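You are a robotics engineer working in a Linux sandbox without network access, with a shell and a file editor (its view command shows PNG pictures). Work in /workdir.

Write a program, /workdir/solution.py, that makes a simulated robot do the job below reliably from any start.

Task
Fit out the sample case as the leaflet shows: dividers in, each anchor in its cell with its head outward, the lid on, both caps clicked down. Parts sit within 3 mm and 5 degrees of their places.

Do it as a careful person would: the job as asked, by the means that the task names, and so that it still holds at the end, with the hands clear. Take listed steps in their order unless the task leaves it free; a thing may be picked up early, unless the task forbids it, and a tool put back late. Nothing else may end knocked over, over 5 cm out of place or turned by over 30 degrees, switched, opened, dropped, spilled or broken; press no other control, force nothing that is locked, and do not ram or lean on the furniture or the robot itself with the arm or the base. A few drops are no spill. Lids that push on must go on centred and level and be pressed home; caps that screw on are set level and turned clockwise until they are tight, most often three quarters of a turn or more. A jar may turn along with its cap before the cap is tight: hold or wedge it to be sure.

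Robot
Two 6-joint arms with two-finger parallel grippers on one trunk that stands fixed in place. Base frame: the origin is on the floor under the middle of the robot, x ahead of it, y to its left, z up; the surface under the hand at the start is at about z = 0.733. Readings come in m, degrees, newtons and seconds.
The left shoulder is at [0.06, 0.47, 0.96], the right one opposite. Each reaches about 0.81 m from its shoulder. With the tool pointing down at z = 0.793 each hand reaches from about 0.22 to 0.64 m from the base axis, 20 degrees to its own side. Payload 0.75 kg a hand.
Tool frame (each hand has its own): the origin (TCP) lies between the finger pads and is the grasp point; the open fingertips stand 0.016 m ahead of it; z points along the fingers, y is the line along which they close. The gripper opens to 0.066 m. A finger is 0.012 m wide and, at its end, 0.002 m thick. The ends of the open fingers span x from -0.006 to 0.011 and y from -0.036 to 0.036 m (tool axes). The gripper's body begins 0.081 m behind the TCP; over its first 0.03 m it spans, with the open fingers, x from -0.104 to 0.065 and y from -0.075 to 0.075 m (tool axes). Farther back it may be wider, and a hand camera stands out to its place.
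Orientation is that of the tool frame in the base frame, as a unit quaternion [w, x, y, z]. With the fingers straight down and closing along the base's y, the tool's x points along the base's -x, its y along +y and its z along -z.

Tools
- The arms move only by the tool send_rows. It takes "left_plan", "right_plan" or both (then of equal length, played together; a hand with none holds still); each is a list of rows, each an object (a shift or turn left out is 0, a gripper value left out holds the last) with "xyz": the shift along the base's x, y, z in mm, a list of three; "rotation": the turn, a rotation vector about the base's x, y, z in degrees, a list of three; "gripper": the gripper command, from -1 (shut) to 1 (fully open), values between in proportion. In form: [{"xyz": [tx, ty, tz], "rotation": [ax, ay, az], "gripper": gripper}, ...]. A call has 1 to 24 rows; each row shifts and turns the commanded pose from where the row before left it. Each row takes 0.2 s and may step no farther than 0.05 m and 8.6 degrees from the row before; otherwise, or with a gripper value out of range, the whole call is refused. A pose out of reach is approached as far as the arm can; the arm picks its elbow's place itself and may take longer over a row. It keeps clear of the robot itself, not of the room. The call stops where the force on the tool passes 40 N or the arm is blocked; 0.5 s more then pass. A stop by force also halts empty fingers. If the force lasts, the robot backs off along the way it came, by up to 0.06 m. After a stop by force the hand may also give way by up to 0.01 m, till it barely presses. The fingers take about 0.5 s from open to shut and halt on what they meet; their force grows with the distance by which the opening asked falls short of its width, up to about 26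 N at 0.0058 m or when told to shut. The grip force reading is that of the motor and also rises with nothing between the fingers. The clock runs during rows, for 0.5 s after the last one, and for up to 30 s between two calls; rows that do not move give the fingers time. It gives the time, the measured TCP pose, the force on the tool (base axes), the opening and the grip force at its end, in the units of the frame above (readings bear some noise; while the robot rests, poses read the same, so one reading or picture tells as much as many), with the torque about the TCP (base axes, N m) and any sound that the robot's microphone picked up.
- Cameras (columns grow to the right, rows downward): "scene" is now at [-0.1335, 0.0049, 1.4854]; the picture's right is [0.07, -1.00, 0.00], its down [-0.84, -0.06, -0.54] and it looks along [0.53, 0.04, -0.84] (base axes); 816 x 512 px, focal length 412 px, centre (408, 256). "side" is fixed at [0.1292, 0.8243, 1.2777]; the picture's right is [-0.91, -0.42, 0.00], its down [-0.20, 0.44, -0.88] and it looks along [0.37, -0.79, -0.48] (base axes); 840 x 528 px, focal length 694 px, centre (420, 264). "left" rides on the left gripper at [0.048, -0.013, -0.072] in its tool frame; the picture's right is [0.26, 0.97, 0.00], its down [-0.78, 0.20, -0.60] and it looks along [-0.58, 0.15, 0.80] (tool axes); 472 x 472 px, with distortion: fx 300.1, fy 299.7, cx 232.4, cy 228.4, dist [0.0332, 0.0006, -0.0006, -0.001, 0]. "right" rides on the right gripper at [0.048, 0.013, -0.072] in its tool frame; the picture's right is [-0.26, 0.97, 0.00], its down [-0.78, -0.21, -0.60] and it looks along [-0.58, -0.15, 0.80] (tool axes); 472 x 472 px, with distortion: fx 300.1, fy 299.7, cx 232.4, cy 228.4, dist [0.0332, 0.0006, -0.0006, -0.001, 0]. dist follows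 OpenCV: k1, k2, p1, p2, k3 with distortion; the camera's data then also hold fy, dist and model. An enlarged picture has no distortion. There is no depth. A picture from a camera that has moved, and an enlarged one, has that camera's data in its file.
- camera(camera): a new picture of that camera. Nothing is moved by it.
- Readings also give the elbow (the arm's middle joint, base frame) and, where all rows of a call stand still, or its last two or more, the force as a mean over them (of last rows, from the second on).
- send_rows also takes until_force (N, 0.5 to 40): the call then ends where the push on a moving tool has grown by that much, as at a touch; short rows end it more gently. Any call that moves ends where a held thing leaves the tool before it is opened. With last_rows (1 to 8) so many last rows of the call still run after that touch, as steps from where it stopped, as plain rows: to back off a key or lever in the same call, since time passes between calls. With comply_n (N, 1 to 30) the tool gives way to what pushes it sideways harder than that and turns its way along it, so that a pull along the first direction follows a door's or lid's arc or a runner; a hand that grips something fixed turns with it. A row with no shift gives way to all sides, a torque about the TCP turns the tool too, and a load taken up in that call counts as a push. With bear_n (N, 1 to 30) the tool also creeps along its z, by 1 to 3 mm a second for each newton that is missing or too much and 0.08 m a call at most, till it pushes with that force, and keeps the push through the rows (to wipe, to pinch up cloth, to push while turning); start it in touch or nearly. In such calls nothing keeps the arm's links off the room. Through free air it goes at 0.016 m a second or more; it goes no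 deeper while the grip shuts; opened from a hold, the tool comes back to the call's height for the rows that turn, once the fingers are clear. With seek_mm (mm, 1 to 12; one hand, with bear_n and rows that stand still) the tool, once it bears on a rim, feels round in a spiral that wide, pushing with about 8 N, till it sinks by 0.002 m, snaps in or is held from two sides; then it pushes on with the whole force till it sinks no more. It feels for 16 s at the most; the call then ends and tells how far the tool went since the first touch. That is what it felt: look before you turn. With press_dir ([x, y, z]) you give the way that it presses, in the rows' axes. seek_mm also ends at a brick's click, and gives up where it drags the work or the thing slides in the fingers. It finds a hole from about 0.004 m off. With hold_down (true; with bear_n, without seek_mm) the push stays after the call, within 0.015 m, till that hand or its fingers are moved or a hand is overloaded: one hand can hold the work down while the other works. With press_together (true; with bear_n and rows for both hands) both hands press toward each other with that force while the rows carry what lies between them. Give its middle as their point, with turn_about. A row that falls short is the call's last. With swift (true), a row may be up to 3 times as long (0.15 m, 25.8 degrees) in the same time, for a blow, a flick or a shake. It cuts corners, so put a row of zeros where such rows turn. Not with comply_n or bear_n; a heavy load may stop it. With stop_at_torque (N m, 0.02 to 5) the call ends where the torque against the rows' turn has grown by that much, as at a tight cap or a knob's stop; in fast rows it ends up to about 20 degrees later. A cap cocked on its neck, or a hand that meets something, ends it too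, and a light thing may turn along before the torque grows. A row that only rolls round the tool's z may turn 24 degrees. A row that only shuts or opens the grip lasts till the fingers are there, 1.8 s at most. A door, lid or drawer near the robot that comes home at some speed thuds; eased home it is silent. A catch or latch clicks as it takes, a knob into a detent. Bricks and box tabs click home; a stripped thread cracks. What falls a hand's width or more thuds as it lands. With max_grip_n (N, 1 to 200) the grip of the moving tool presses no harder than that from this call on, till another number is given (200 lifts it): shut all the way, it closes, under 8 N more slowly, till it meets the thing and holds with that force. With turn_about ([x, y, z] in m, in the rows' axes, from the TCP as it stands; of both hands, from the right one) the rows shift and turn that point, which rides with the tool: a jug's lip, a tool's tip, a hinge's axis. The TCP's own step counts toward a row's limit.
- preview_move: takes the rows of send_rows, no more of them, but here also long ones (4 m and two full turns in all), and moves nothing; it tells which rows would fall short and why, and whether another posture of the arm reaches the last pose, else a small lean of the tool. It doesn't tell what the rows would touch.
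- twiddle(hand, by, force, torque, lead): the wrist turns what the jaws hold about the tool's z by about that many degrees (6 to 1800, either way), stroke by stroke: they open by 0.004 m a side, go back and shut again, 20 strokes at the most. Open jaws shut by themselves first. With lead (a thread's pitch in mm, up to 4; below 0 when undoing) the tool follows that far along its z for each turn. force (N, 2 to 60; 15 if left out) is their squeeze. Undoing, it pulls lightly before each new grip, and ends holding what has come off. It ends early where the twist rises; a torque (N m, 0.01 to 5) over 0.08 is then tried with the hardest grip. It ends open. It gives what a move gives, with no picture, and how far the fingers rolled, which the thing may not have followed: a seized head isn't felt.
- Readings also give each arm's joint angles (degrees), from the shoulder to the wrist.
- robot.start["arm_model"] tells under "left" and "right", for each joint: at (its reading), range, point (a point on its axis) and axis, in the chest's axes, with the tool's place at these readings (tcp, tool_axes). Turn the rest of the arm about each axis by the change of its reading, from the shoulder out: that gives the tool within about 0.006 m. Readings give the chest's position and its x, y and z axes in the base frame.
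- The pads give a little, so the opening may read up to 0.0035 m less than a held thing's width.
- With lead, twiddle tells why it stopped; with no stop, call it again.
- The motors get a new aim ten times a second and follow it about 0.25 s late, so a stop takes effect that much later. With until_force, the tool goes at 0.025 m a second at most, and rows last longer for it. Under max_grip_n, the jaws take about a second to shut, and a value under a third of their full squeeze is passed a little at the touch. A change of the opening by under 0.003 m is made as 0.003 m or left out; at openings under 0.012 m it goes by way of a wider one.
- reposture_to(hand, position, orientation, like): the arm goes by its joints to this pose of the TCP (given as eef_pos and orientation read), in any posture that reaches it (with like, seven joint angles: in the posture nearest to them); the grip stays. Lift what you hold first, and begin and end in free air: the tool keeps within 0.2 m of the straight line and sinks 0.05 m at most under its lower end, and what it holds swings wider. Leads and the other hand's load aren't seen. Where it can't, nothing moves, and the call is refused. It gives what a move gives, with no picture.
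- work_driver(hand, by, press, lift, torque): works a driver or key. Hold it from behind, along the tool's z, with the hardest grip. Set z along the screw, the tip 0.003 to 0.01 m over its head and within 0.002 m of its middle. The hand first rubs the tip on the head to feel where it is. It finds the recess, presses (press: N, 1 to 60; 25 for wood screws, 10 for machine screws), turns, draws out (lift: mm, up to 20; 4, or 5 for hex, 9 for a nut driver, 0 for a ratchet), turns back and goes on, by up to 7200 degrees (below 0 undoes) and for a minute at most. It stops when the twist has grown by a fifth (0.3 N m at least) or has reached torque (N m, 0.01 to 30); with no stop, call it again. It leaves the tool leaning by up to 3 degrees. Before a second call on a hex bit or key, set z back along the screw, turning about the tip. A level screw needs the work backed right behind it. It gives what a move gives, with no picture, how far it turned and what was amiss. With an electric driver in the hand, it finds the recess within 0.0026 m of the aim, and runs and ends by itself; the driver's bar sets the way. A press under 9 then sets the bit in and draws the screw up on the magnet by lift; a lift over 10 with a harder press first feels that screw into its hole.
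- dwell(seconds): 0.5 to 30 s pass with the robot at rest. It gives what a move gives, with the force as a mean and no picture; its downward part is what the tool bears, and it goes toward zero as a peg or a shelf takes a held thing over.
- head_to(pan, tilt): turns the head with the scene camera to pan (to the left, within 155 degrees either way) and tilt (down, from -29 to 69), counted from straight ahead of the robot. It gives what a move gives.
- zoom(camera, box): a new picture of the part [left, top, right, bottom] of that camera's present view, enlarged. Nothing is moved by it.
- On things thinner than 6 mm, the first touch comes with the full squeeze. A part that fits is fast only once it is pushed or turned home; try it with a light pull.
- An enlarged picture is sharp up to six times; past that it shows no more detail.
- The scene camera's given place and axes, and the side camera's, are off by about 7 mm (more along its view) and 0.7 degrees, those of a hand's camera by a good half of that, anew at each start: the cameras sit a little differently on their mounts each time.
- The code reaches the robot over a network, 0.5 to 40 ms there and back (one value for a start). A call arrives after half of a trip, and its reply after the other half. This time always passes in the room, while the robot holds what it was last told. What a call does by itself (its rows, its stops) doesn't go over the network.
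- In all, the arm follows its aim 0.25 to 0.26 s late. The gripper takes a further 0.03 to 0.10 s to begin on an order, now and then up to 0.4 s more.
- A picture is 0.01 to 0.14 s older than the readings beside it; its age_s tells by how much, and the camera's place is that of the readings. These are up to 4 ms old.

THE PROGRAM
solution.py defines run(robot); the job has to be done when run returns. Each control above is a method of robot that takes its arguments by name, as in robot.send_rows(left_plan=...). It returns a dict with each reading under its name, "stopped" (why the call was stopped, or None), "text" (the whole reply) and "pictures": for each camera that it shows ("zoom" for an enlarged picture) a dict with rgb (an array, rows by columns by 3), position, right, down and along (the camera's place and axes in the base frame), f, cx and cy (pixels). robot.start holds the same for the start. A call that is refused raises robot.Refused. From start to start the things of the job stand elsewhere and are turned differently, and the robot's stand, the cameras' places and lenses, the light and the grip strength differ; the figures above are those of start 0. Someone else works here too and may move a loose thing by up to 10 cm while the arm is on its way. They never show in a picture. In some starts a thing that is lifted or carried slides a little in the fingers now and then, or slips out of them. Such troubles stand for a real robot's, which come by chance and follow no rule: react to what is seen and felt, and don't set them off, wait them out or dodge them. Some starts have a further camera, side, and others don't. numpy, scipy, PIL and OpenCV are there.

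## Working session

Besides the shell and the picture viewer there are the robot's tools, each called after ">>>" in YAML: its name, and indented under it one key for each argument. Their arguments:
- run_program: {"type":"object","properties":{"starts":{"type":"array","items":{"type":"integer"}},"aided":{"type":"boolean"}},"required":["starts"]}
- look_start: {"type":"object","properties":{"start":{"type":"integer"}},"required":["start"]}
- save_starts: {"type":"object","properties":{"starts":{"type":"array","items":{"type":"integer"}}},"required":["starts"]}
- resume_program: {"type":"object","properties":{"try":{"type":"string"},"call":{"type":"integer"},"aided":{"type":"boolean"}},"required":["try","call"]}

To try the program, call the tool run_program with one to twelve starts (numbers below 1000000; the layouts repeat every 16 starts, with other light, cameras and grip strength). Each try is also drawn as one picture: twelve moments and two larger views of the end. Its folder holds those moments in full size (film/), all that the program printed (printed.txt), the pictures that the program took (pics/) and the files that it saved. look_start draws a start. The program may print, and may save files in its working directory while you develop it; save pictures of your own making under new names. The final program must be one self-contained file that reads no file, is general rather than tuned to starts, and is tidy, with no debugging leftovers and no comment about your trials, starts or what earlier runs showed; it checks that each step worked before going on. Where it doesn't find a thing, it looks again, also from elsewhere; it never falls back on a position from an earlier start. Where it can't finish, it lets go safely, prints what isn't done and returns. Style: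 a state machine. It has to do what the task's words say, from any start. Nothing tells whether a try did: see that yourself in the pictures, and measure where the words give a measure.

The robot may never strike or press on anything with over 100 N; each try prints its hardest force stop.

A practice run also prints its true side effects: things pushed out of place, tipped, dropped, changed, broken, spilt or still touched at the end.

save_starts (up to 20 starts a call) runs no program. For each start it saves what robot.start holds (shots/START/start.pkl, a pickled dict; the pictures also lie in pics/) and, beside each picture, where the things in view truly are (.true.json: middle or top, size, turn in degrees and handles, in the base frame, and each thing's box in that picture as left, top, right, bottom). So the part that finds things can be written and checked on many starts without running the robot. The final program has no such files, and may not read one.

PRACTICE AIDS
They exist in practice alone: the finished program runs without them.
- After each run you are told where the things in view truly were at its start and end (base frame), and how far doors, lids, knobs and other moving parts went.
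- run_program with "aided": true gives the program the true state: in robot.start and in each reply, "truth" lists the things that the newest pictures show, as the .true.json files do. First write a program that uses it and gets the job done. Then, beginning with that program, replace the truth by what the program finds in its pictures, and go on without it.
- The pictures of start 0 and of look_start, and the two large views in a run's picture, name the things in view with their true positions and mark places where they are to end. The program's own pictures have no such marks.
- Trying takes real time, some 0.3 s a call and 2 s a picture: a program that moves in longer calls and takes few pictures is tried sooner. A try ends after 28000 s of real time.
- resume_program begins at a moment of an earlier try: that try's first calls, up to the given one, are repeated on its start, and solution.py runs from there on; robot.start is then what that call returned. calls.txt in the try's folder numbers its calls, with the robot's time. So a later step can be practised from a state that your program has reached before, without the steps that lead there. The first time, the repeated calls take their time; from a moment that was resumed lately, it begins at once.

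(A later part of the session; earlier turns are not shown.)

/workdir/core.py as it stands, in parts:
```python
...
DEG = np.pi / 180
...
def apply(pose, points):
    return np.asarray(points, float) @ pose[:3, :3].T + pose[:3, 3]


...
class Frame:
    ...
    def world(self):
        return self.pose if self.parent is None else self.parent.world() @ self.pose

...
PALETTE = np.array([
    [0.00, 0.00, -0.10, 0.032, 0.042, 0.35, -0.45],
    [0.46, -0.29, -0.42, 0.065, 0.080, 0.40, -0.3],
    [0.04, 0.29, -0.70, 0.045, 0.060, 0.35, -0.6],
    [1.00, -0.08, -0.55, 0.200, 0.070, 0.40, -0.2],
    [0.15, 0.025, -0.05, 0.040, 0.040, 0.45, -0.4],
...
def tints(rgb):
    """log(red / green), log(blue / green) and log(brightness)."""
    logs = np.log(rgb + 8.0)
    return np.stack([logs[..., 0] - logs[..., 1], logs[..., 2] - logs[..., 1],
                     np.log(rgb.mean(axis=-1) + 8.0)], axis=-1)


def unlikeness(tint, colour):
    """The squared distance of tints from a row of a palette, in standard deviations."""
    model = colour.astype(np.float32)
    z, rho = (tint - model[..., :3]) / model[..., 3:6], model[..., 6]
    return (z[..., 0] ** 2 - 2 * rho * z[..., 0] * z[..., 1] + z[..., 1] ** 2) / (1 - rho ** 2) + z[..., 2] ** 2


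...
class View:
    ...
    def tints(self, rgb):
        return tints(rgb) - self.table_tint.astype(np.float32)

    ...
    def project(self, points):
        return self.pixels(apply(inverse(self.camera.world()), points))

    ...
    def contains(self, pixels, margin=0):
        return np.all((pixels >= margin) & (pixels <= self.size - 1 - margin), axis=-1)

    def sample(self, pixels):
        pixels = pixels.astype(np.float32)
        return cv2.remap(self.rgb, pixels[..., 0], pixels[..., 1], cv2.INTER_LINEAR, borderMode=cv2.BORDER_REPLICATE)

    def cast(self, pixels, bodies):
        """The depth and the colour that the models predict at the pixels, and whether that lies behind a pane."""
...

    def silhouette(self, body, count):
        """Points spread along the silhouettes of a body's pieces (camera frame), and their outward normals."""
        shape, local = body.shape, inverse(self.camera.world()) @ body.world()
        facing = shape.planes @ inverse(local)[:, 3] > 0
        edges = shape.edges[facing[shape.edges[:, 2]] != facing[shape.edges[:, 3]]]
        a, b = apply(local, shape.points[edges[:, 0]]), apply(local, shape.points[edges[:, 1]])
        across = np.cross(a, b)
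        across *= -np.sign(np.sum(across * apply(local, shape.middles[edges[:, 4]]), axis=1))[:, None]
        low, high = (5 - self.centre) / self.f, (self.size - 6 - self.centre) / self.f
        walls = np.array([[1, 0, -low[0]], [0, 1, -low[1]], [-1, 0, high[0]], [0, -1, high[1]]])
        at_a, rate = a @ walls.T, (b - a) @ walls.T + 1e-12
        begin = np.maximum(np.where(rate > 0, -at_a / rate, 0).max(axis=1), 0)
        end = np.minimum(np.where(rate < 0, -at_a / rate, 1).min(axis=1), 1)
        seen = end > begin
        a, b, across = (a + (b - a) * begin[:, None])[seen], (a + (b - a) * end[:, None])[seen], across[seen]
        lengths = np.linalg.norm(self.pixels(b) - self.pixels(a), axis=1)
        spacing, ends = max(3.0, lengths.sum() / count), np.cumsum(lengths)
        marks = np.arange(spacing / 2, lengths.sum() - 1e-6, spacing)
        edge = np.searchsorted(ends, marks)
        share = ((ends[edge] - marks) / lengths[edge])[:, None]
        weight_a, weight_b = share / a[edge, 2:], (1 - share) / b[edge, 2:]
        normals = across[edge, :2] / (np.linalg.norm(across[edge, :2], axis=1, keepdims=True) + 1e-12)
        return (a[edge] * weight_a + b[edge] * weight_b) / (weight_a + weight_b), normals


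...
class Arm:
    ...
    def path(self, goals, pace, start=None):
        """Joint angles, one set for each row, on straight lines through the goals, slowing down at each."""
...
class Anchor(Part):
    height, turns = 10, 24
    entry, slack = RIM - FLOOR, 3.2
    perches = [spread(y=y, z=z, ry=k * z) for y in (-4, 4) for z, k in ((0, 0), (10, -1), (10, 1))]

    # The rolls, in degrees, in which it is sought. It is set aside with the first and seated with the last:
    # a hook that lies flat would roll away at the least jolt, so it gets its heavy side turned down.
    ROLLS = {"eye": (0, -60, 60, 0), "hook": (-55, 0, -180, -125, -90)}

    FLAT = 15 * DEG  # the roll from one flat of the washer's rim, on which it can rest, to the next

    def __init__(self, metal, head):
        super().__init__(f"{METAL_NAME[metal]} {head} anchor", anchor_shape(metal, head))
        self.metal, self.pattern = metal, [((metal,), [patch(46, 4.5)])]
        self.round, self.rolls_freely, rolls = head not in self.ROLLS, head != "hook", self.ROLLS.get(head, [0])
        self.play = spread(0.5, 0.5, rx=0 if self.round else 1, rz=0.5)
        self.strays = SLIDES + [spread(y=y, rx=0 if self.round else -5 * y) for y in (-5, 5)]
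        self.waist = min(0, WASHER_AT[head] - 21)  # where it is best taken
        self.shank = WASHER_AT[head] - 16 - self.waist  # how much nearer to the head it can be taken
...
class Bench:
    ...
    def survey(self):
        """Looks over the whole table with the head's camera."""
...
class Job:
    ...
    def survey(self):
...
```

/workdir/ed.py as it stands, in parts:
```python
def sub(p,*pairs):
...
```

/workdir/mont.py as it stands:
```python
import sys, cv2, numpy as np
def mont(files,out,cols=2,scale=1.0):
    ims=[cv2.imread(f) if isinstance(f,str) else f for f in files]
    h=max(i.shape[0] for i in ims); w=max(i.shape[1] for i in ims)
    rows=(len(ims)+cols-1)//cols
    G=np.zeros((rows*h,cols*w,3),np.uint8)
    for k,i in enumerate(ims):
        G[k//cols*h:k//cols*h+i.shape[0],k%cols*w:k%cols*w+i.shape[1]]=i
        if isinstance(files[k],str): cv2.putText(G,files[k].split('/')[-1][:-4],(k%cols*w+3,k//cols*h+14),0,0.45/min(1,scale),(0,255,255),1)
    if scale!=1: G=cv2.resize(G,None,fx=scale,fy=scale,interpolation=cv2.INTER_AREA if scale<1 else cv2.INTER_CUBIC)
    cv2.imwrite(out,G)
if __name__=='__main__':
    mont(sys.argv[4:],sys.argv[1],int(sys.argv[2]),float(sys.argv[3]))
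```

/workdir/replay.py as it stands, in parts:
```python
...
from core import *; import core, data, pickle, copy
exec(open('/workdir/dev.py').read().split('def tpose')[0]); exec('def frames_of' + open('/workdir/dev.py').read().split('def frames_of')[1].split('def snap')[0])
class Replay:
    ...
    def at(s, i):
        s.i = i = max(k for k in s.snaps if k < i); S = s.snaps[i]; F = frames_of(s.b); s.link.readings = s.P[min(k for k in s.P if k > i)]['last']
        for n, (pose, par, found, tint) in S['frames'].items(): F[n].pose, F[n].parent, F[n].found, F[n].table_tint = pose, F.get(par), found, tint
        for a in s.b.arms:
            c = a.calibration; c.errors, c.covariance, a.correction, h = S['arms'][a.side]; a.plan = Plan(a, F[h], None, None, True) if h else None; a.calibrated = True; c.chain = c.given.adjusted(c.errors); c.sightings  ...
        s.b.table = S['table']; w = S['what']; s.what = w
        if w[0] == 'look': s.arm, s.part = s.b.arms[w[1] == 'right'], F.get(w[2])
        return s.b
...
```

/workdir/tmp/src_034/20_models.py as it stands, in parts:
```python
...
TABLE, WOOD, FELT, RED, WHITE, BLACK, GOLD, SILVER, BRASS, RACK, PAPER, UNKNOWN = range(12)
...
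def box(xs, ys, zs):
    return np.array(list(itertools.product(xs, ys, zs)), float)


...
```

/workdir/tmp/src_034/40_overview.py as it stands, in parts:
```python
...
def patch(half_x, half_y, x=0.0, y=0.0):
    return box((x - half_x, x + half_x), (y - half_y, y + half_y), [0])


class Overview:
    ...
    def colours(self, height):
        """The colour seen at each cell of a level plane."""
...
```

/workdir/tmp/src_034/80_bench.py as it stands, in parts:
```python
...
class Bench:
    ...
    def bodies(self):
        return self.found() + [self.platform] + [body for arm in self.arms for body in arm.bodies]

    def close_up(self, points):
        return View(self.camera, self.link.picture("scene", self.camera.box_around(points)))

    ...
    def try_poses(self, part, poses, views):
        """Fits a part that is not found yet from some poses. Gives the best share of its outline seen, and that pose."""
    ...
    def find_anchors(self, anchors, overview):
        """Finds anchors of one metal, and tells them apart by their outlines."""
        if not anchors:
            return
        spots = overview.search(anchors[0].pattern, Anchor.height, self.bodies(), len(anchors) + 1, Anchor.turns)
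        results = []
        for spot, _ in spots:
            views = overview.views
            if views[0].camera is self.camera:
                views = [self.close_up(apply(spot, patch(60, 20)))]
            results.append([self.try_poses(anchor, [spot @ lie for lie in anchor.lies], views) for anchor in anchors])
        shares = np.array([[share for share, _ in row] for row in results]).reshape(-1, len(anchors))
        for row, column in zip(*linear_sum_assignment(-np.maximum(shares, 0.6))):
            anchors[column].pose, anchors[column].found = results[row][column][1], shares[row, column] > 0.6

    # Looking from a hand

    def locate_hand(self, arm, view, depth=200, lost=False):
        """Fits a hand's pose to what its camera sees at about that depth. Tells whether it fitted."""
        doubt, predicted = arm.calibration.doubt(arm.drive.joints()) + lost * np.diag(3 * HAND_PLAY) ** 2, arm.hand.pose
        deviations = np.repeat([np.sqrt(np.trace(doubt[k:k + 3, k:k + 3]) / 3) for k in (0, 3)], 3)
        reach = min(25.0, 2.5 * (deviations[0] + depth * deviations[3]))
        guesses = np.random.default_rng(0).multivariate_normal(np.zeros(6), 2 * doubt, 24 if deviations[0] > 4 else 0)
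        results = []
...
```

```bash
cd /workdir && cat > tmp/t47.py <<'E'
import sys,re,glob; sys.path.insert(0,'/workdir')
from replay import *
np.set_printoptions(linewidth=200)
for d in sys.argv[1:]:
    R=Replay(d); i=min(R.snaps); b=R.at(i+1); real=core.linear_sum_assignment
    def spy(m):
        r,c=real(m); best=-m[r,c].sum(); margins=[]
        for a,k in zip(r,c):
            n=m.copy(); n[a,k]=0; x,y=real(n); margins.append(best+n[x,y].sum())
        o=np.argsort(c); print(d[-3:],'pic',R.i,'share',(-m[r,c])[o].round(2),'margin',np.array(margins)[o].round(2))
        if min(margins)<0.1: print((-m[r[o]]).round(2))
        return r,c
    core.linear_sum_assignment=spy
    try: b.survey()
    except Exception as e: print(d,repr(e))
    core.linear_sum_assignment=real
E
(./py tmp/t47.py runs/034_start12[4-9] > tmp/o1.txt & ./py tmp/t47.py runs/034_start13* > tmp/o2.txt; wait); cat tmp/o1.txt tmp/o2.txt
```

```text
124 pic 77 share [0.93 0.6  0.6  0.6  0.6 ] margin [ 0.  0.  0.  0. -0.]
[[0.93 0.93 0.93 0.93 0.93]
 [0.6  0.6  0.6  0.6  0.6 ]
 [0.6  0.6  0.6  0.6  0.6 ]
 [0.6  0.6  0.6  0.6  0.6 ]
 [0.6  0.6  0.6  0.6  0.6 ]]
124 pic 91 share [0.6 0.6 0.6 0.6 0.6] margin [0. 0. 0. 0. 0.]
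[[0.6 0.6 0.6 0.6 0.6]
 [0.6 0.6 0.6 0.6 0.6]
 [0.6 0.6 0.6 0.6 0.6]
 [0.6 0.6 0.6 0.6 0.6]
 [0.6 0.6 0.6 0.6 0.6]]
125 pic 77 share [0.6 0.6 0.6 0.6 0.6] margin [0. 0. 0. 0. 0.]
[[0.6 0.6 0.6 0.6 0.6]
 [0.6 0.6 0.6 0.6 0.6]
 [0.6 0.6 0.6 0.6 0.6]
 [0.6 0.6 0.6 0.6 0.6]
 [0.6 0.6 0.6 0.6 0.6]]
125 pic 91 share [0.9  0.81 0.6  0.95 0.6 ] margin [0.15 0.15 0.   0.   0.  ]
[[0.9  0.86 0.67 0.67 0.62]
 [0.69 0.81 0.61 0.6  0.62]
 [0.6  0.6  0.6  0.6  0.6 ]
 [0.98 0.98 0.95 0.95 0.95]
 [0.6  0.6  0.6  0.6  0.6 ]]
126 pic 77 share [0.6 0.9 0.6 0.6 0.6] margin [0.   0.11 0.   0.   0.  ]
[[0.6  0.6  0.6  0.6  0.6 ]
 [0.79 0.9  0.65 0.67 0.6 ]
 [0.6  0.6  0.6  0.6  0.6 ]
 [0.6  0.6  0.6  0.6  0.6 ]
 [0.6  0.6  0.6  0.6  0.6 ]]
126 pic 91 share [0.96 0.69 0.6  0.94 0.6 ] margin [ 0.01  0.09  0.    0.12 -0.  ]
[[0.96 0.92 0.95 0.95 0.95]
 [0.62 0.69 0.6  0.6  0.6 ]
 [0.6  0.6  0.6  0.6  0.6 ]
 [0.61 0.62 0.82 0.94 0.77]
 [0.6  0.6  0.6  0.6  0.6 ]]
127 pic 77 share [0.6 0.6 0.6 0.6 0.6] margin [0. 0. 0. 0. 0.]
[[0.6 0.6 0.6 0.6 0.6]
 [0.6 0.6 0.6 0.6 0.6]
 [0.6 0.6 0.6 0.6 0.6]
 [0.6 0.6 0.6 0.6 0.6]
 [0.6 0.6 0.6 0.6 0.6]]
127 pic 92 share [0.91 0.81 0.91 0.6  0.6 ] margin [ 0.07  0.04  0.    0.   -0.  ]
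[[0.91 0.88 0.74 0.72 0.63]
 [0.76 0.81 0.6  0.64 0.7 ]
 [0.94 0.97 0.91 0.87 0.9 ]
 [0.6  0.6  0.6  0.6  0.6 ]
 [0.6  0.6  0.6  0.6  0.6 ]]
128 pic 77 share [0.6  0.96 0.6  0.6  0.6 ] margin [0. 0. 0. 0. 0.]
[[0.6  0.6  0.6  0.6  0.6 ]
 [0.96 0.96 0.92 0.89 0.94]
 [0.6  0.6  0.6  0.6  0.6 ]
 [0.6  0.6  0.6  0.6  0.6 ]
 [0.6  0.6  0.6  0.6  0.6 ]]
128 pic 91 share [0.92 0.6  0.6  0.6  0.6 ] margin [0.03 0.   0.   0.   0.  ]
[[0.92 0.89 0.72 0.67 0.6 ]
 [0.6  0.6  0.6  0.6  0.6 ]
 [0.6  0.6  0.6  0.6  0.6 ]
 [0.6  0.6  0.6  0.6  0.6 ]
 [0.6  0.6  0.6  0.6  0.6 ]]
129 pic 77 share [0.6 0.6 0.6 0.6 0.6] margin [0. 0. 0. 0. 0.]
[[0.6 0.6 0.6 0.6 0.6]
 [0.6 0.6 0.6 0.6 0.6]
 [0.6 0.6 0.6 0.6 0.6]
 [0.6 0.6 0.6 0.6 0.6]
 [0.6 0.6 0.6 0.6 0.6]]
129 pic 91 share [1.   0.71 0.6  0.96 0.6 ] margin [ 0.01  0.09  0.    0.12 -0.  ]
[[1.   1.   0.99 0.99 0.99]
 [0.62 0.71 0.6  0.6  0.6 ]
 [0.6  0.6  0.6  0.6  0.6 ]
 [0.66 0.64 0.84 0.96 0.8 ]
 [0.6  0.6  0.6  0.6  0.6 ]]
130 pic 76 share [1.  1.  0.6 0.6 0.6] margin [0.   0.08 0.   0.   0.  ]
[[1.   1.   0.98 0.96 1.  ]
 [0.92 1.   0.8  0.8  0.8 ]
 [0.6  0.6  0.6  0.6  0.6 ]
 [0.6  0.6  0.6  0.6  0.6 ]
 [0.6  0.6  0.6  0.6  0.6 ]]
130 pic 90 share [0.91 0.93 0.6  0.6  0.6 ] margin [ 0.18  0.21  0.    0.   -0.  ]
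[[0.91 0.89 0.73 0.73 0.68]
 [0.74 0.93 0.65 0.6  0.65]
 [0.6  0.6  0.6  0.6  0.6 ]
 [0.6  0.6  0.6  0.6  0.6 ]
 [0.6  0.6  0.6  0.6  0.6 ]]
131 pic 77 share [0.6  0.89 0.6  0.6  0.6 ] margin [0.   0.12 0.   0.   0.  ]
[[0.6  0.6  0.6  0.6  0.6 ]
 [0.73 0.89 0.76 0.68 0.6 ]
 [0.6  0.6  0.6  0.6  0.6 ]
 [0.6  0.6  0.6  0.6  0.6 ]
 [0.6  0.6  0.6  0.6  0.6 ]]
131 pic 91 share [0.9 0.6 1.  0.6 0.6] margin [ 0.01  0.    0.    0.   -0.  ]
[[0.9  0.88 0.78 0.7  0.67]
 [0.6  0.6  0.6  0.6  0.6 ]
 [1.   1.   1.   0.77 0.77]
 [0.6  0.6  0.6  0.6  0.6 ]
 [0.6  0.6  0.6  0.6  0.6 ]]
132 pic 77 share [0.6  0.6  0.6  0.97 0.6 ] margin [0. 0. 0. 0. 0.]
[[0.6  0.6  0.6  0.6  0.6 ]
 [0.6  0.6  0.6  0.6  0.6 ]
 [0.6  0.6  0.6  0.6  0.6 ]
 [0.97 0.97 0.97 0.97 0.91]
 [0.6  0.6  0.6  0.6  0.6 ]]
132 pic 94 share [0.9 0.8 0.6 0.6 0.6] margin [ 0.15  0.15  0.    0.   -0.  ]
[[0.9  0.89 0.76 0.73 0.65]
 [0.65 0.8  0.6  0.6  0.6 ]
 [0.6  0.6  0.6  0.6  0.6 ]
 [0.6  0.6  0.6  0.6  0.6 ]
 [0.6  0.6  0.6  0.6  0.6 ]]
133 pic 77 share [0.6 0.6 0.6 0.6 0.6] margin [0. 0. 0. 0. 0.]
[[0.6 0.6 0.6 0.6 0.6]
 [0.6 0.6 0.6 0.6 0.6]
 [0.6 0.6 0.6 0.6 0.6]
 [0.6 0.6 0.6 0.6 0.6]
 [0.6 0.6 0.6 0.6 0.6]]
133 pic 93 share [0.83 0.82 0.6  0.87 0.6 ] margin [0.11 0.11 0.   0.05 0.  ]
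[[0.83 0.83 0.68 0.67 0.61]
 [0.71 0.82 0.6  0.6  0.6 ]
 [0.6  0.6  0.6  0.6  0.6 ]
 [0.61 0.6  0.79 0.87 0.82]
 [0.6  0.6  0.6  0.6  0.6 ]]
134 pic 77 share [0.6 0.6 0.6 0.6 0.6] margin [0. 0. 0. 0. 0.]
[[0.6 0.6 0.6 0.6 0.6]
 [0.6 0.6 0.6 0.6 0.6]
 [0.6 0.6 0.6 0.6 0.6]
 [0.6 0.6 0.6 0.6 0.6]
 [0.6 0.6 0.6 0.6 0.6]]
134 pic 92 share [0.6  0.6  0.6  0.6  0.67] margin [0.   0.   0.   0.   0.07]
[[0.6  0.6  0.6  0.6  0.6 ]
 [0.6  0.6  0.6  0.6  0.6 ]
 [0.6  0.6  0.6  0.6  0.6 ]
 [0.6  0.6  0.6  0.6  0.6 ]
 [0.6  0.6  0.6  0.6  0.67]]
135 pic 77 share [0.6 0.6 0.6 0.6 1. ] margin [0. 0. 0. 0. 0.]
[[0.6 0.6 0.6 0.6 0.6]
 [0.6 0.6 0.6 0.6 0.6]
 [0.6 0.6 0.6 0.6 0.6]
 [0.6 0.6 0.6 0.6 0.6]
 [1.  1.  1.  1.  1. ]]
135 pic 91 share [0.9 0.8 0.6 0.6 0.6] margin [ 0.1  0.1  0.   0.  -0. ]
[[0.9  0.88 0.66 0.67 0.62]
 [0.73 0.8  0.7  0.62 0.67]
 [0.6  0.6  0.6  0.6  0.6 ]
 [0.6  0.6  0.6  0.6  0.6 ]
 [0.6  0.6  0.6  0.6  0.6 ]]
```

```bash
cd /workdir && cat data.py pics.py; ls runs/034_start124/pics | head -30 | tr '\n' ' '; ls runs/034_start124/pics | wc -l; head -12 runs/034_start124/printed.txt | cut -c1-200; ./py -c "
from replay import *
R=Replay('runs/034_start124'); print(sorted(R.snaps)[:12], [R.snaps[k]['what'] for k in sorted(R.snaps)[:3]], sorted(R.P)[:40])"; cat dev.py
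```

```text
import pickle, cv2, numpy as np, glob
def load(run):
    log=pickle.load(open(run+'/log.pkl','rb')); out=[]; last=log[0][2]
    for i,(n,k,o) in enumerate(log):
        if 'left_eef_pos' in o: last=o
        if i and o['pictures']:
            c,p=list(o['pictures'].items())[0]
            out.append(dict(i=i,tag=o.get('tag'),cam=k['camera'],pic=p,kind=c,last=last,truth=o.get('truth')))
    files=[f for f in glob.glob(run+'/pics/*.png') if '/000_' not in f]
    files.sort(key=lambda f:int(f.split('/')[-1].split('_')[0]))
    assert len(files)==len(out),(len(files),len(out))
    for f,o in zip(files,out): o['file']=f
    return log,out
def pic(o):
    p=dict(o['pic']); p['rgb']=cv2.imread(o['file'])[...,::-1].copy(); return p
def proj(p,X):
    d=np.asarray(X)-p['position']*1000; z=d@p['along']
    return np.stack([p['cx']+p['f']*(d@p['right'])/z-.5,p['cy']+p['f']*(d@p['down'])/z-.5],-1)
def rect(p,O,a,b,xr,yr,s=8,grid=5,pj=None):
    xs=np.arange(xr[0]*s,xr[1]*s)/s; ys=np.arange(yr[1]*s,yr[0]*s,-1)/s
    X=O+xs[None,:,None]*a+ys[:,None,None]*b
    uv=(pj(X) if pj else proj(p,X)).astype(np.float32)
    im=cv2.remap(p['rgb'],uv[...,0],uv[...,1],cv2.INTER_CUBIC)[...,::-1].copy()
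    im=np.uint8(np.clip(im*(120/np.median(im)),0,255)); ov=im.copy()
    for x in range(-300,300,grid):
        if xr[0]<=x<xr[1]:
            c=int((x-xr[0])*s); cv2.line(ov,(c,0),(c,im.shape[0]),(255,255,0),1)
            if x%(2*grid)==0: cv2.putText(im,str(x),(c+1,10),0,0.35,(0,0,255)); cv2.putText(ov,str(x),(c+1,10),0,0.35,(0,0,255))
    for y in range(-300,300,grid):
        if yr[0]<y<=yr[1]:
            c=int((yr[1]-y)*s); cv2.line(ov,(0,c),(im.shape[1],c),(255,255,0),1)
            if y%(2*grid)==0: cv2.putText(im,str(y),(0,c-1),0,0.35,(0,0,255)); cv2.putText(ov,str(y),(0,c-1),0,0.35,(0,0,255))
    return cv2.addWeighted(im,0.75,ov,0.25,0)
import sys,data,subprocess
log,P=data.load('runs/'+sys.argv[1]); P={o['i']:o for o in P}
k=[k for k in P[min(P)] if 'file' in k or 'path' in k][0]
fs=[P[int(i)][k] for i in sys.argv[4:] if int(i) in P]
subprocess.run(['./py','mont.py','tmp/m.png',sys.argv[2],sys.argv[3],*fs])
000_left.json 000_left.png 000_right.json 000_right.png 000_scene.json 000_scene.png 000_side.json 000_side.png 001_zoom.json 001_zoom.png 002_zoom.json 002_zoom.png 004_zoom.json 004_zoom.png 011_zoom.json 011_zoom.png 012_zoom.json 012_zoom.png 013_zoom.json 013_zoom.png 014_zoom.json 014_zoom.png 015_zoom.json 015_zoom.png 016_zoom.json 016_zoom.png 017_zoom.json 017_zoom.png 019_zoom.json 019_zoom.png 1344
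   6    8   go [290. 520. 300.] miss [ 0.9  0.9 -3.7  0.3  0.4 -0. ]
   8   15   go [ 290. -520.  300.] miss [ 0.5 -0.1 -3.4 -0.1  0.2 -0.2]
  26   15 SURVEY missing [] case [451. -35.] -93 False -92.0
  27   38   go [291. 521. 296.] miss [ 0.3 -0.5  1.1 -0.2 -0.3  0. ]
  29   47   go [400. 120. 140.] miss [-0.9  0.6  1.   0.1  0.3  0.2]
  31   48   go [399. 121. 141.] miss [-0.7  0.6 -0.1  0.1  0.3 -0. ]
  32   52   go [380. 200. 140.] miss [-0.8 -0.5 -0.2  0.2 -0.4 -0.1]
  34   54   go [379. 199. 140.] miss [ 1.5 -1.1  0.3 -0.2 -0.2  0. ]
  35   59   go [480. 380. 150.] miss [-0.4  0.  -0.8  0.1  0.1  0.1]
  37   60   go [480. 380. 149.] miss [ 0.1 -0.   0.   0.  -0.   0. ]
  38   62   go [480. 380. 150.] miss [-0.7  0.3 -0.6  0.1  0.3 -0. ]
  40   62 look l  0.70 0.85 0.00 0.70 0.85 0.00 dh [ 8.4 -3.8 12.1  0.1  1.2 -0.9]
[8, 38, 42, 46, 62, 66, 70, 74, 80, 86, 89, 97] [('survey',), ('look', 'left', None, (), {}), ('look', 'left', None, (), {})] [1, 2, 4, 9, 10, 11, 12, 13, 14, 15, 16, 17, 18, 19, 20, 21, 22, 23, 24, 25, 26, 30, 33, 36, 39, 40, 43, 44, 47, 48, 54, 57, 60, 63, 64, 67, 68, 71, 72, 75]

# ------------------------------------------------------------------------------- development only
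import pickle as _pk, time as _time, traceback as _tb, sys as _sys
np.set_printoptions(precision=2, suppress=True, linewidth=220)
U = spread(1, 1, 1, 1, 1, 1)
class Log:
    def __init__(s, robot):
        s.r = robot; s.log = [('start', {}, s.strip(robot.start))]; s.start = robot.start; s.Refused = robot.Refused; s.last = robot.start; s.tag = ''; s.truth = {}; s.note(robot.start)
    def note(s, r):
        T = r.get('truth') or []
        for t in T:
            if 'white' not in t['name']: s.truth[t['name']] = t
        s.whites = [t for t in T if 'white' in t['name']] or getattr(s, 'whites', [])
    def strip(s, r):
        o = {k: v for k, v in r.items() if k != 'pictures'}
        o['pictures'] = {c: {**{k: v for k, v in p.items() if k != 'rgb'}, 'shape': p['rgb'].shape} for c, p in r.get('pictures', {}).items()}
        return o
    def __getattr__(s, n):
        def f(**k):
            t = _time.time()
            r = getattr(s.r, n)(**k)
            o = s.strip(r); o['wall'] = _time.time() - t; o['tag'] = s.tag
            s.log.append((n, k, o))
            if 'left_eef_pos' in r: s.last = r
            if r.get('pictures'): s.note(r)
            for l in r['text'].split('\n'):
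                if 'sound' in l.lower() or 'heard' in l.lower(): say('   SOUND', l)
            if r.get('stopped'): say('   STOPPED', r['stopped'])
            return r
        return f
    def save(s): _pk.dump(s.log, open('log.pkl', 'wb'))
def say(*a): print('%4d %4.0f' % (len(RB.log) - 1, RB.last['time']), *a)
def overlay(fit, name):
    ims = []
    for view in dict.fromkeys(o.view for o in fit.outlines):
        im = np.uint8(np.clip(view.rgb[..., ::-1] * 1.25, 0, 255)).copy()
        for o in fit.outlines:
            if o.view is view:
                for p, m in zip(view.project(apply(o.body.world(), o.points)), o.misfit):
                    cv2.circle(im, (int(p[0] * 8), int(p[1] * 8)), 6, (0, 255, 0) if abs(m) < 1.5 else (255, 0, 255), -1, cv2.LINE_AA, 3)
        ims.append(cv2.copyMakeBorder(im, 0, 512 - len(im), 0, 0, cv2.BORDER_CONSTANT))
    if ims: cv2.imwrite('o%04d%s.jpg' % (len(RB.log) - 1, name), np.hstack(ims), [cv2.IMWRITE_JPEG_QUALITY, 80])
def tpose(t): return shift(*np.array(t['centre']) * 1000) @ turn(z=t['yaw'] * DEG)
def hook(cls, name, after=None, before=None):
    real = getattr(cls, name)
    def f(self, *a, **k):
        if before: before(self, *a, **k)
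        r = real(self, *a, **k)
        if after: after(self, r, *a, **k)
        return r
    setattr(cls, name, f)
def compare(bench):
    if not RB.truth: return
    P = [(a, RB.truth[a.name]) for a in bench.anchors if a.found and a.name in RB.truth]
    A = np.array([a.world()[:2, 3] for a, t in P]) @ [1, 1j]; B = np.array([t['centre'][:2] for a, t in P]) @ [1000, 1000j]
    r = np.sum((A - A.mean()) * np.conj(B - B.mean())); r /= abs(r)
    say('vs truth: mm', np.abs(A - A.mean() - (B - B.mean()) * r).round(1), 'deg', np.array([wrap(yaw_of(a.world()) - np.angle(r) - t['yaw'] * DEG) / DEG for a, t in P]).round(0))
_real_run = globals().get('run')
def run(robot):
    global RB
    RB = Log(robot); t = _time.time(); c = _time.process_time()
    try: (globals().get('main') or _real_run)(RB)
    except Exception: print('CRASH'); _tb.print_exc(file=_sys.stdout)
    say('END wall %.0f cpu %.0f' % (_time.time() - t, _time.process_time() - c))
    RB.save(); print('\n' * 3 + ' ' * 2500)
def frames_of(b):
    F = {p.name: p for p in b.parts}; F['scene'] = b.camera; F['platform'] = b.platform
    for a in b.arms: F.update({a.side + k: getattr(a, k) for k in ('hand', 'forearm', 'camera', 'grip')}); F.update({a.side + 'f%d' % i: f for i, f in enumerate(a.fingers)})
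    return F
def snap(b, *what):
    F = frames_of(b); N = {id(f): n for n, f in F.items()}
    RB.log[-1][2].setdefault('snap', []).append(dict(what=what, frames={n: (f.pose, N.get(id(f.parent)), getattr(f, 'found', None), getattr(f, 'table_tint', None)) for n, f in F.items()},
        arms={a.side: (a.calibration.errors, a.calibration.covariance, a.correction, N.get(id(a.held))) for a in b.arms}, table=b.table))
hook(Bench, 'look', before=lambda s, arm, part=None, *a, **k: snap(s, 'look', arm.side, part and part.name, a, k))
```

```bash
cd /workdir && sed -i 's/; real=core.linear_sum_assignment/; real=core.linear_sum_assignment; b.arms[0].calibrated=False/; s/min(margins)<0.1/min(margins)<0.03/' tmp/t47.py; (./py tmp/t47.py runs/034_start1* > tmp/o1.txt & ./py tmp/t47.py runs/025_start1* > tmp/o2.txt; wait); cat tmp/o1.txt tmp/o2.txt | cut -c1-4,11-
```

```text
124  share [0.92 0.92 1.   0.95 0.98] margin [0.16 0.16 0.4  0.35 0.38]
124  share [0.8  0.89 0.96 0.95 0.89] margin [0.   0.   0.27 0.26 0.26]
[[0.2 0.65 0.62 0.66]
 [0.9 0.69 0.67 0.6 ]
 [0.6 0.96 0.8  0.73]
 [0.9 0.84 0.95 0.77]
 [0.4 0.77 0.8  0.89]]
125  share [0.96 0.93 0.98 0.95 0.99] margin [0.18 0.18 0.38 0.35 0.39]
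125  share [0.87 0.85 0.96 0.83 0.85] margin [0.08 0.08 0.3  0.18 0.18]
126  share [0.92 0.96 0.97 0.94 1.  ] margin [0.11 0.11 0.37 0.34 0.4 ]
126  share [0.88 0.86 0.93 0.93 0.86] margin [0.1  0.1  0.33 0.26 0.26]
127  share [0.96 0.88 0.99 0.94 0.99] margin [0.13 0.13 0.39 0.34 0.39]
127  share [0.92 0.84 1.   0.93 0.77] margin [0.09 0.09 0.31 0.31 0.17]
128  share [0.95 0.93 0.95 0.95 0.99] margin [0.2  0.2  0.3  0.3  0.39]
128  share [0.89 0.82 0.94 0.97 0.86] margin [0.08 0.08 0.29 0.25 0.25]
129  share [0.96 0.91 0.98 0.9  0.99] margin [0.15 0.15 0.29 0.29 0.39]
129  share [0.88 0.88 0.95 0.92 0.84] margin [0.13 0.13 0.24 0.19 0.19]
130  share [0.99 0.95 0.99 0.9  0.95] margin [0.16 0.16 0.37 0.3  0.35]
130  share [0.9  0.87 0.94 0.94 0.81] margin [0.11 0.11 0.21 0.16 0.16]
131  share [0.97 0.94 1.   0.99 0.98] margin [0.15 0.15 0.4  0.39 0.38]
131  share [0.94 0.86 0.95 0.95 0.93] margin [0.11 0.11 0.22 0.22 0.31]
132  share [0.98 0.95 0.99 0.97 0.99] margin [0.14 0.14 0.35 0.35 0.39]
132  share [0.92 0.84 0.96 0.96 0.85] margin [0.11 0.11 0.26 0.22 0.22]
133  share [0.94 0.81 0.98 0.99 0.94] margin [0.08 0.08 0.38 0.39 0.34]
133  share [0.83 0.9  0.99 0.87 0.85] margin [0.06 0.06 0.21 0.19 0.19]
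134  share [0.95 0.88 0.96 0.96 0.99] margin [0.1  0.1  0.36 0.36 0.39]
134  share [0.87 0.87 0.94 0.94 0.86] margin [0.14 0.14 0.34 0.29 0.26]
135  share [0.96 0.94 0.99 0.98 1.  ] margin [0.13 0.13 0.39 0.38 0.4 ]
135  share [0.9  0.9  0.97 0.9  0.84] margin [0.19 0.19 0.34 0.28 0.17]
112  share [0.98 0.93 0.96 0.95 1.  ] margin [0.16 0.16 0.35 0.35 0.4 ]
112  share [0.9  0.86 0.92 0.92 0.85] margin [0.15 0.15 0.28 0.21 0.21]
113  share [0.95 0.88 0.99 0.92 1.  ] margin [0.14 0.14 0.35 0.32 0.4 ]
113  share [0.94 0.88 0.97 0.96 0.88] margin [0.17 0.17 0.33 0.27 0.27]
114  share [0.96 0.96 0.96 0.94 0.98] margin [0.14 0.14 0.36 0.34 0.38]
114  share [0.87 0.85 0.98 0.88 0.71] margin [0.09 0.09 0.23 0.06 0.06]
115  share [0.97 0.92 1.   0.99 0.99] margin [0.15 0.15 0.4  0.39 0.39]
115  share [0.95 0.86 0.95 0.98 0.89] margin [0.17 0.17 0.33 0.3  0.29]
116  share [0.98 0.91 1.   1.   1.  ] margin [0.18 0.18 0.4  0.4  0.4 ]
116  share [0.91 0.9  0.97 0.94 0.87] margin [0.14 0.14 0.32 0.3  0.27]
117  share [0.99 0.88 0.99 0.97 0.95] margin [0.13 0.13 0.39 0.37 0.35]
117  share [0.92 0.83 0.97 0.9  0.9 ] margin [0.07 0.07 0.27 0.26 0.26]
118  share [0.98 0.92 0.99 0.98 0.99] margin [0.13 0.13 0.34 0.34 0.39]
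118  share [0.95 0.82 0.99 0.97 0.88] margin [0.13 0.13 0.33 0.3  0.28]
119  share [0.91 0.91 0.98 0.95 0.99] margin [0.1  0.1  0.38 0.35 0.39]
119  share [0.86 0.85 0.99 0.91 0.84] margin [0.13 0.13 0.29 0.29 0.24]
120  share [0.98 0.96 0.99 0.95 1.  ] margin [0.15 0.15 0.39 0.35 0.4 ]
120  share [0.91 0.89 0.97 0.87 0.9 ] margin [0.14 0.14 0.15 0.15 0.23]
121  share [0.99 0.91 0.98 0.97 0.98] margin [0.17 0.17 0.38 0.37 0.38]
121  share [0.88 0.84 0.98 0.94 0.86] margin [0.09 0.09 0.33 0.25 0.25]
122  share [0.98 0.91 0.98 0.95 0.98] margin [0.14 0.14 0.38 0.35 0.38]
122  share [0.92 0.89 0.97 0.9  0.87] margin [0.12 0.12 0.29 0.29 0.27]
123  share [0.96 0.89 0.98 0.91 0.99] margin [0.16 0.16 0.33 0.31 0.39]
123  share [0.91 0.88 0.97 0.94 0.8 ] margin [0.09 0.09 0.28 0.17 0.17]
```

```bash
cd /workdir && sed -n 1,128p src/30_vision.py | grep -v '^$' | head -120; ./py pics.py 034_start124 3 0.6 21 22 23 24 25 26
```

```text
# --------------------------------------------------------------------------------------------- vision
# Per colour, counted from the table's green: mean log(red / green), log(blue / green) and log(brightness),
# their standard deviations, and the correlation of the first two.
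PALETTE = np.array([
    [0.00, 0.00, -0.10, 0.032, 0.042, 0.35, -0.45],
    [0.46, -0.29, -0.42, 0.065, 0.080, 0.40, -0.3],
    [0.04, 0.29, -0.70, 0.045, 0.060, 0.35, -0.6],
    [1.00, -0.08, -0.55, 0.200, 0.070, 0.40, -0.2],
    [0.15, 0.025, -0.05, 0.040, 0.040, 0.45, -0.4],
    [0.12, 0.10, -1.05, 0.045, 0.055, 0.30, -0.3],
    [0.27, -0.14, 0.00, 0.070, 0.070, 0.40, -0.5],
    [0.085, 0.12, 0.15, 0.045, 0.045, 0.38, 0.1],
    [0.45, -0.93, -0.45, 0.140, 0.250, 0.45, -0.7],
    [0.335, -0.215, -0.75, 0.045, 0.055, 0.35, -0.4],
    [0.11, 0.07, 0.35, 0.045, 0.050, 0.35, -0.3],
])
# In the case's narrow cells there is deep shade, and the metals mirror the wood.
CELL_PALETTE = PALETTE.copy()
CELL_PALETTE[[FELT, WHITE, GOLD, SILVER]] = [
    [0.14, 0.16, -1.80, 0.070, 0.080, 0.45, -0.6],
    [0.19, 0.03, -0.60, 0.050, 0.040, 0.30, -0.4],
    [0.62, -0.55, -0.45, 0.090, 0.120, 0.35, -0.7],
    [0.30, -0.10, -0.20, 0.110, 0.120, 0.35, -0.85],
]
# The lid's pane lays a grey veil over what is behind it.
PANE_PALETTE = PALETTE.copy()
PANE_PALETTE[[TABLE, WOOD, FELT, RED, WHITE, GOLD, SILVER, BRASS, RACK]] = [
    [0.03, 0.08, -0.25, 0.045, 0.045, 0.25, -0.3],
    [0.20, 0.02, -0.38, 0.050, 0.050, 0.22, -0.5],
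    [0.09, 0.10, -0.52, 0.030, 0.045, 0.18, -0.5],
    [0.43, 0.04, -0.20, 0.120, 0.045, 0.25, 0.0],
    [0.08, 0.08, -0.10, 0.030, 0.045, 0.35, -0.5],
    [0.18, -0.05, -0.05, 0.040, 0.055, 0.25, -0.5],
    [0.03, 0.12, 0.20, 0.040, 0.055, 0.30, -0.5],
    [0.27, -0.20, -0.30, 0.060, 0.150, 0.25, -0.5],
    [0.20, 0.00, -0.35, 0.050, 0.055, 0.25, -0.5],
]
EDGE_MARGIN = 3  # pixels from an edge at which the colours of its sides are read
EDGE_DOUBT = 2.2, 1.1  # in pixels and in mm, for a point whose neighbours share its errors
MIRROR_DEPTH = 6  # pixels along its outline in which silver may mirror the table
def tints(rgb):
    """log(red / green), log(blue / green) and log(brightness)."""
    logs = np.log(rgb + 8.0)
    return np.stack([logs[..., 0] - logs[..., 1], logs[..., 2] - logs[..., 1],
                     np.log(rgb.mean(axis=-1) + 8.0)], axis=-1)
def unlikeness(tint, colour):
    """The squared distance of tints from a row of a palette, in standard deviations."""
    model = colour.astype(np.float32)
    z, rho = (tint - model[..., :3]) / model[..., 3:6], model[..., 6]
    return (z[..., 0] ** 2 - 2 * rho * z[..., 0] * z[..., 1] + z[..., 1] ** 2) / (1 - rho ** 2) + z[..., 2] ** 2
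class Camera(Frame):
    """A camera's frame (x right, y down, z ahead) and the tint in which it sees the table."""
    def __init__(self, name, picture, pose, parent=None):
        super().__init__(pose, parent)
        self.name, self.f = name, picture["f"]
        self.centre = np.array([picture["cx"], picture["cy"]])
        self.size = np.array(picture["rgb"].shape[1::-1])
        self.table_tint = None
    def box_around(self, points):
        """The part of the camera's full view that holds the points, or None if they are out of view."""
        local = apply(inverse(self.world()), points)
        pixels = local[:, :2] / np.maximum(local[:, 2:], 10) * self.f + self.centre
        low, high = np.maximum(pixels.min(axis=0), 0), np.minimum(pixels.max(axis=0), self.size)
        if np.any(high <= low):
            return None
        half = self.size * np.max(np.r_[(high - low) / self.size, 1 / 6]) / 2
        middle = np.clip((low + high) / 2, half, self.size - half)
        return [int(round(v)) for v in np.r_[middle - half, middle + half]]
def given_pose(picture):
    """The camera's pose in the base frame, as the robot tells it."""
    axes = np.column_stack([picture["right"], picture["down"], picture["along"]])
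    return pose_of(np.array(picture["position"]) * 1000, Rotation.from_matrix(axes).as_matrix())
class View:
    """A picture without distortion, and the camera that took it."""
    def __init__(self, camera, picture):
        self.camera, self.f = camera, picture["f"]
        self.centre = np.array([picture["cx"], picture["cy"]]) - 0.5
        self.rgb = cv2.GaussianBlur(np.asarray(picture["rgb"], np.float32), (0, 0), 0.7)
        self.size = np.array(self.rgb.shape[1::-1])
        self.table_tint = camera.table_tint = self.find_table_tint(camera.table_tint)
    def find_table_tint(self, guess):
        """The commonest green of the picture, or the green that is nearest to the guess."""
        tint = tints(cv2.resize(self.rgb, None, fx=0.125, fy=0.125, interpolation=cv2.INTER_AREA)).reshape(-1, 3)
        tint = tint[(np.abs(tint[:, 0] + tint[:, 1] + 0.21) < 0.09) & (tint[:, 0] < 0.03) & (tint[:, 2] > np.log(45))]
        if guess is None:
            guesses = np.vstack([[-0.1, -0.1, np.log(120)], tint[::8]])
            guess = guesses[np.argmax((np.linalg.norm(guesses[:, None, :2] - tint[:, :2], axis=2) < 0.02).sum(axis=1))]
        for radius in (0.05, 0.03):
            near = np.linalg.norm(tint[:, :2] - guess[:2], axis=1) < radius
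            if near.sum() > 60:
                guess = np.median(tint[near], axis=0)
        return guess
    def tints(self, rgb):
        return tints(rgb) - self.table_tint.astype(np.float32)
    def pixels(self, local):
        return local[..., :2] / np.maximum(local[..., 2:], 1e-3) * self.f + self.centre
    def project(self, points):
        return self.pixels(apply(inverse(self.camera.world()), points))
    def scale_at(self, body):
        """About how many pixels a mm of a body takes up."""
        return self.f / max(norm(body.world()[:3, 3] - self.camera.world()[:3, 3]), 90)
    def rays(self, pixels):
        return np.column_stack([(pixels - self.centre) / self.f, np.ones(len(pixels))])
    def contains(self, pixels, margin=0):
        return np.all((pixels >= margin) & (pixels <= self.size - 1 - margin), axis=-1)
    def sample(self, pixels):
```

View /workdir/tmp/m.png

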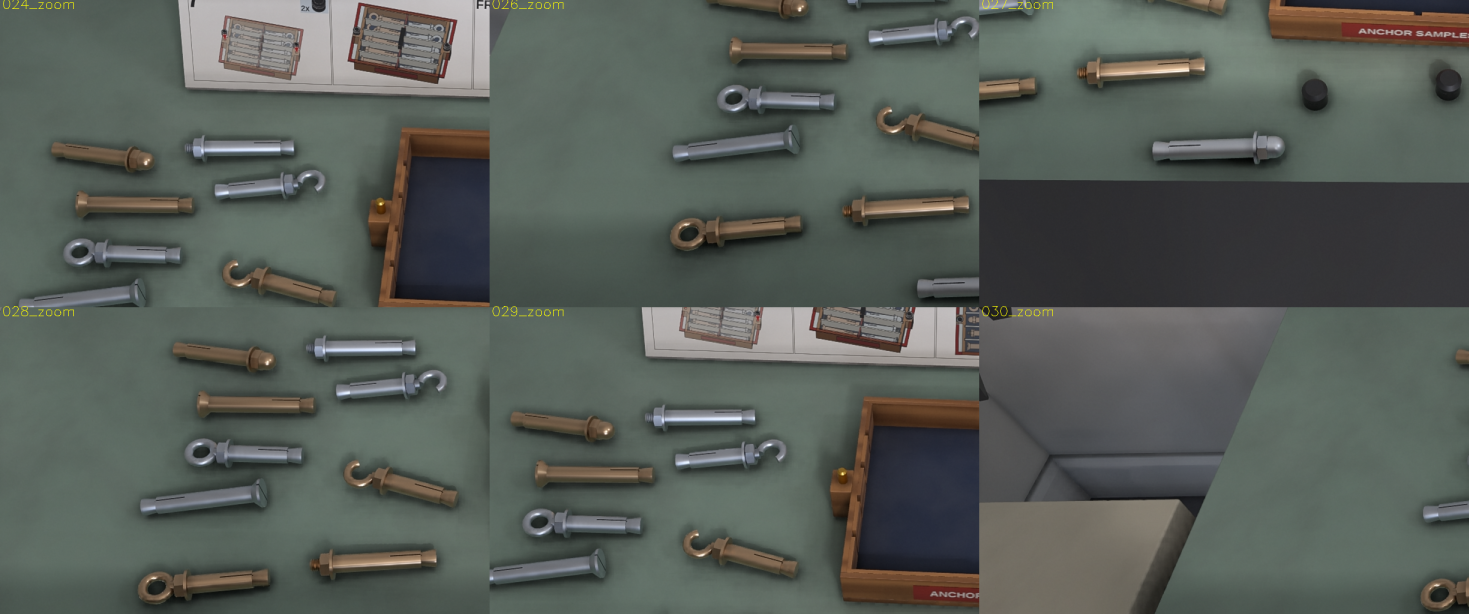

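```bash
cd /workdir && cat ed.py && cat > tmp/e1.py <<'E'
from ed import sub
sub('30','''    def silhouette(self, body, count):''','''    def mismatch(self, body, points, bodies):
        """The share of some points of a body's frame at which the picture shows the table instead of it, or the reverse."""
        pixels = self.project(apply(body.world(), points))
        colour, own = self.cast(pixels, [body, *bodies])[1], body.shape.colours[0]
        tint = self.tints(self.sample(pixels[None]))[0]
        bare = unlikeness(tint, PALETTE[TABLE]) < unlikeness(tint, PALETTE[own])
        return np.mean(self.contains(pixels) & (colour == np.where(bare, own, TABLE)))

    def silhouette(self, body, count):''')
sub('80',('        results = []\n        for spot, _ in spots:','    # Looking from a hand'),'''        scores, results = np.zeros((len(spots), len(anchors))), {}
        for row, (spot, _) in enumerate(spots):
            view = overview.views[0]
            if view.camera is self.camera:
                view = self.close_up(apply(spot, patch(60, 20)))
            for column, anchor in enumerate(anchors):
                share, anchor.pose = self.try_poses(anchor, [spot @ lie for lie in anchor.lies], [view])
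                scores[row, column] = (share > 0.6) * (share - view.mismatch(anchor, Anchor.HEAD, self.bodies()))
                results[row, column] = anchor.pose, share > 0.6
        for row, column in zip(*linear_sum_assignment(-scores)):
            anchors[column].pose, anchors[column].found = results[row, column]

''')
sub('70','''    FLAT = 15 * DEG  # the roll from one flat of the washer's rim, on which it can rest, to the next
''','''    FLAT = 30  # the roll from one flat of the washer's rim, on which it can rest, to the next
    HEAD = box(range(24, 49), range(-13, 14), [0])  # the points at which the kinds differ
''')
E
./py tmp/e1.py; grep -n "colours" src/20_models.py | head; sed -n '/def find_anchors/,/def locate_hand/p' src/80_bench.py; grep -n "def search" -A28 src/40_overview.py | tail -14
```

```text
def sub(p,*pairs):
    import glob
    if p.isdigit(): p=glob.glob('/workdir/src/%s_*.py'%p)[0]
    s=open(p).read()
    for a,b in zip(pairs[::2],pairs[1::2]):
        if isinstance(a,tuple):
            i=s.index(a[0]); j=s.index(a[1],i+1) if a[1] else len(s); s=s[:i]+b+s[j:]
        else:
            assert s.count(a)>=1,('NOT FOUND',a)
            s=s.replace(a,b)
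    open(p,'w').write(s)
46:        self.colours = np.array([colour for colour, _ in pieces])
62:            depth[near], colour[near] = enter.min(axis=1), self.colours[enter.argmin(axis=1)]
    def find_anchors(self, anchors, overview):
        """Finds anchors of one metal, and tells them apart by their outlines."""
        if not anchors:
            return
        spots = overview.search(anchors[0].pattern, Anchor.height, self.bodies(), len(anchors) + 1, Anchor.turns)
        scores, results = np.zeros((len(spots), len(anchors))), {}
        for row, (spot, _) in enumerate(spots):
            view = overview.views[0]
            if view.camera is self.camera:
                view = self.close_up(apply(spot, patch(60, 20)))
            for column, anchor in enumerate(anchors):
                share, anchor.pose = self.try_poses(anchor, [spot @ lie for lie in anchor.lies], [view])
                scores[row, column] = (share > 0.6) * (share - view.mismatch(anchor, Anchor.HEAD, self.bodies()))
                results[row, column] = anchor.pose, share > 0.6
        for row, column in zip(*linear_sum_assignment(-scores)):
            anchors[column].pose, anchors[column].found = results[row, column]

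    # Looking from a hand

    def locate_hand(self, arm, view, depth=200, lost=False):
86-                    paint(inside, apply(turn(z=yaw), corners), 1, np.full(2, -half * GRID_STEP))
87-                around = grown(inside, 16) - grown(inside, 7)
88-                score = score + cv2.filter2D(seen, -1, inside / inside.sum() - around / around.sum()) / len(pattern)
89-            best_yaw[score > best] = yaw
90-            best = np.maximum(best, score)
91-        found, best = [], best * self.table
92-        while len(found) < count and best.max() > 0.15:
93-            cell = np.unravel_index(best.argmax(), GRID_SHAPE)
94-            pose = shift(*(np.array(cell) * GRID_STEP + GRID_ORIGIN)) @ turn(z=best_yaw[cell])
95-            found.append((pose, float(best[cell])))
96-            size = np.abs(np.vstack([corners for _, patches in pattern for corners in patches])).max(axis=0)
97-            paint(best, apply(pose, patch(size[0] + 14, size[1] + 12)), 0)
98-        return found
99-
```

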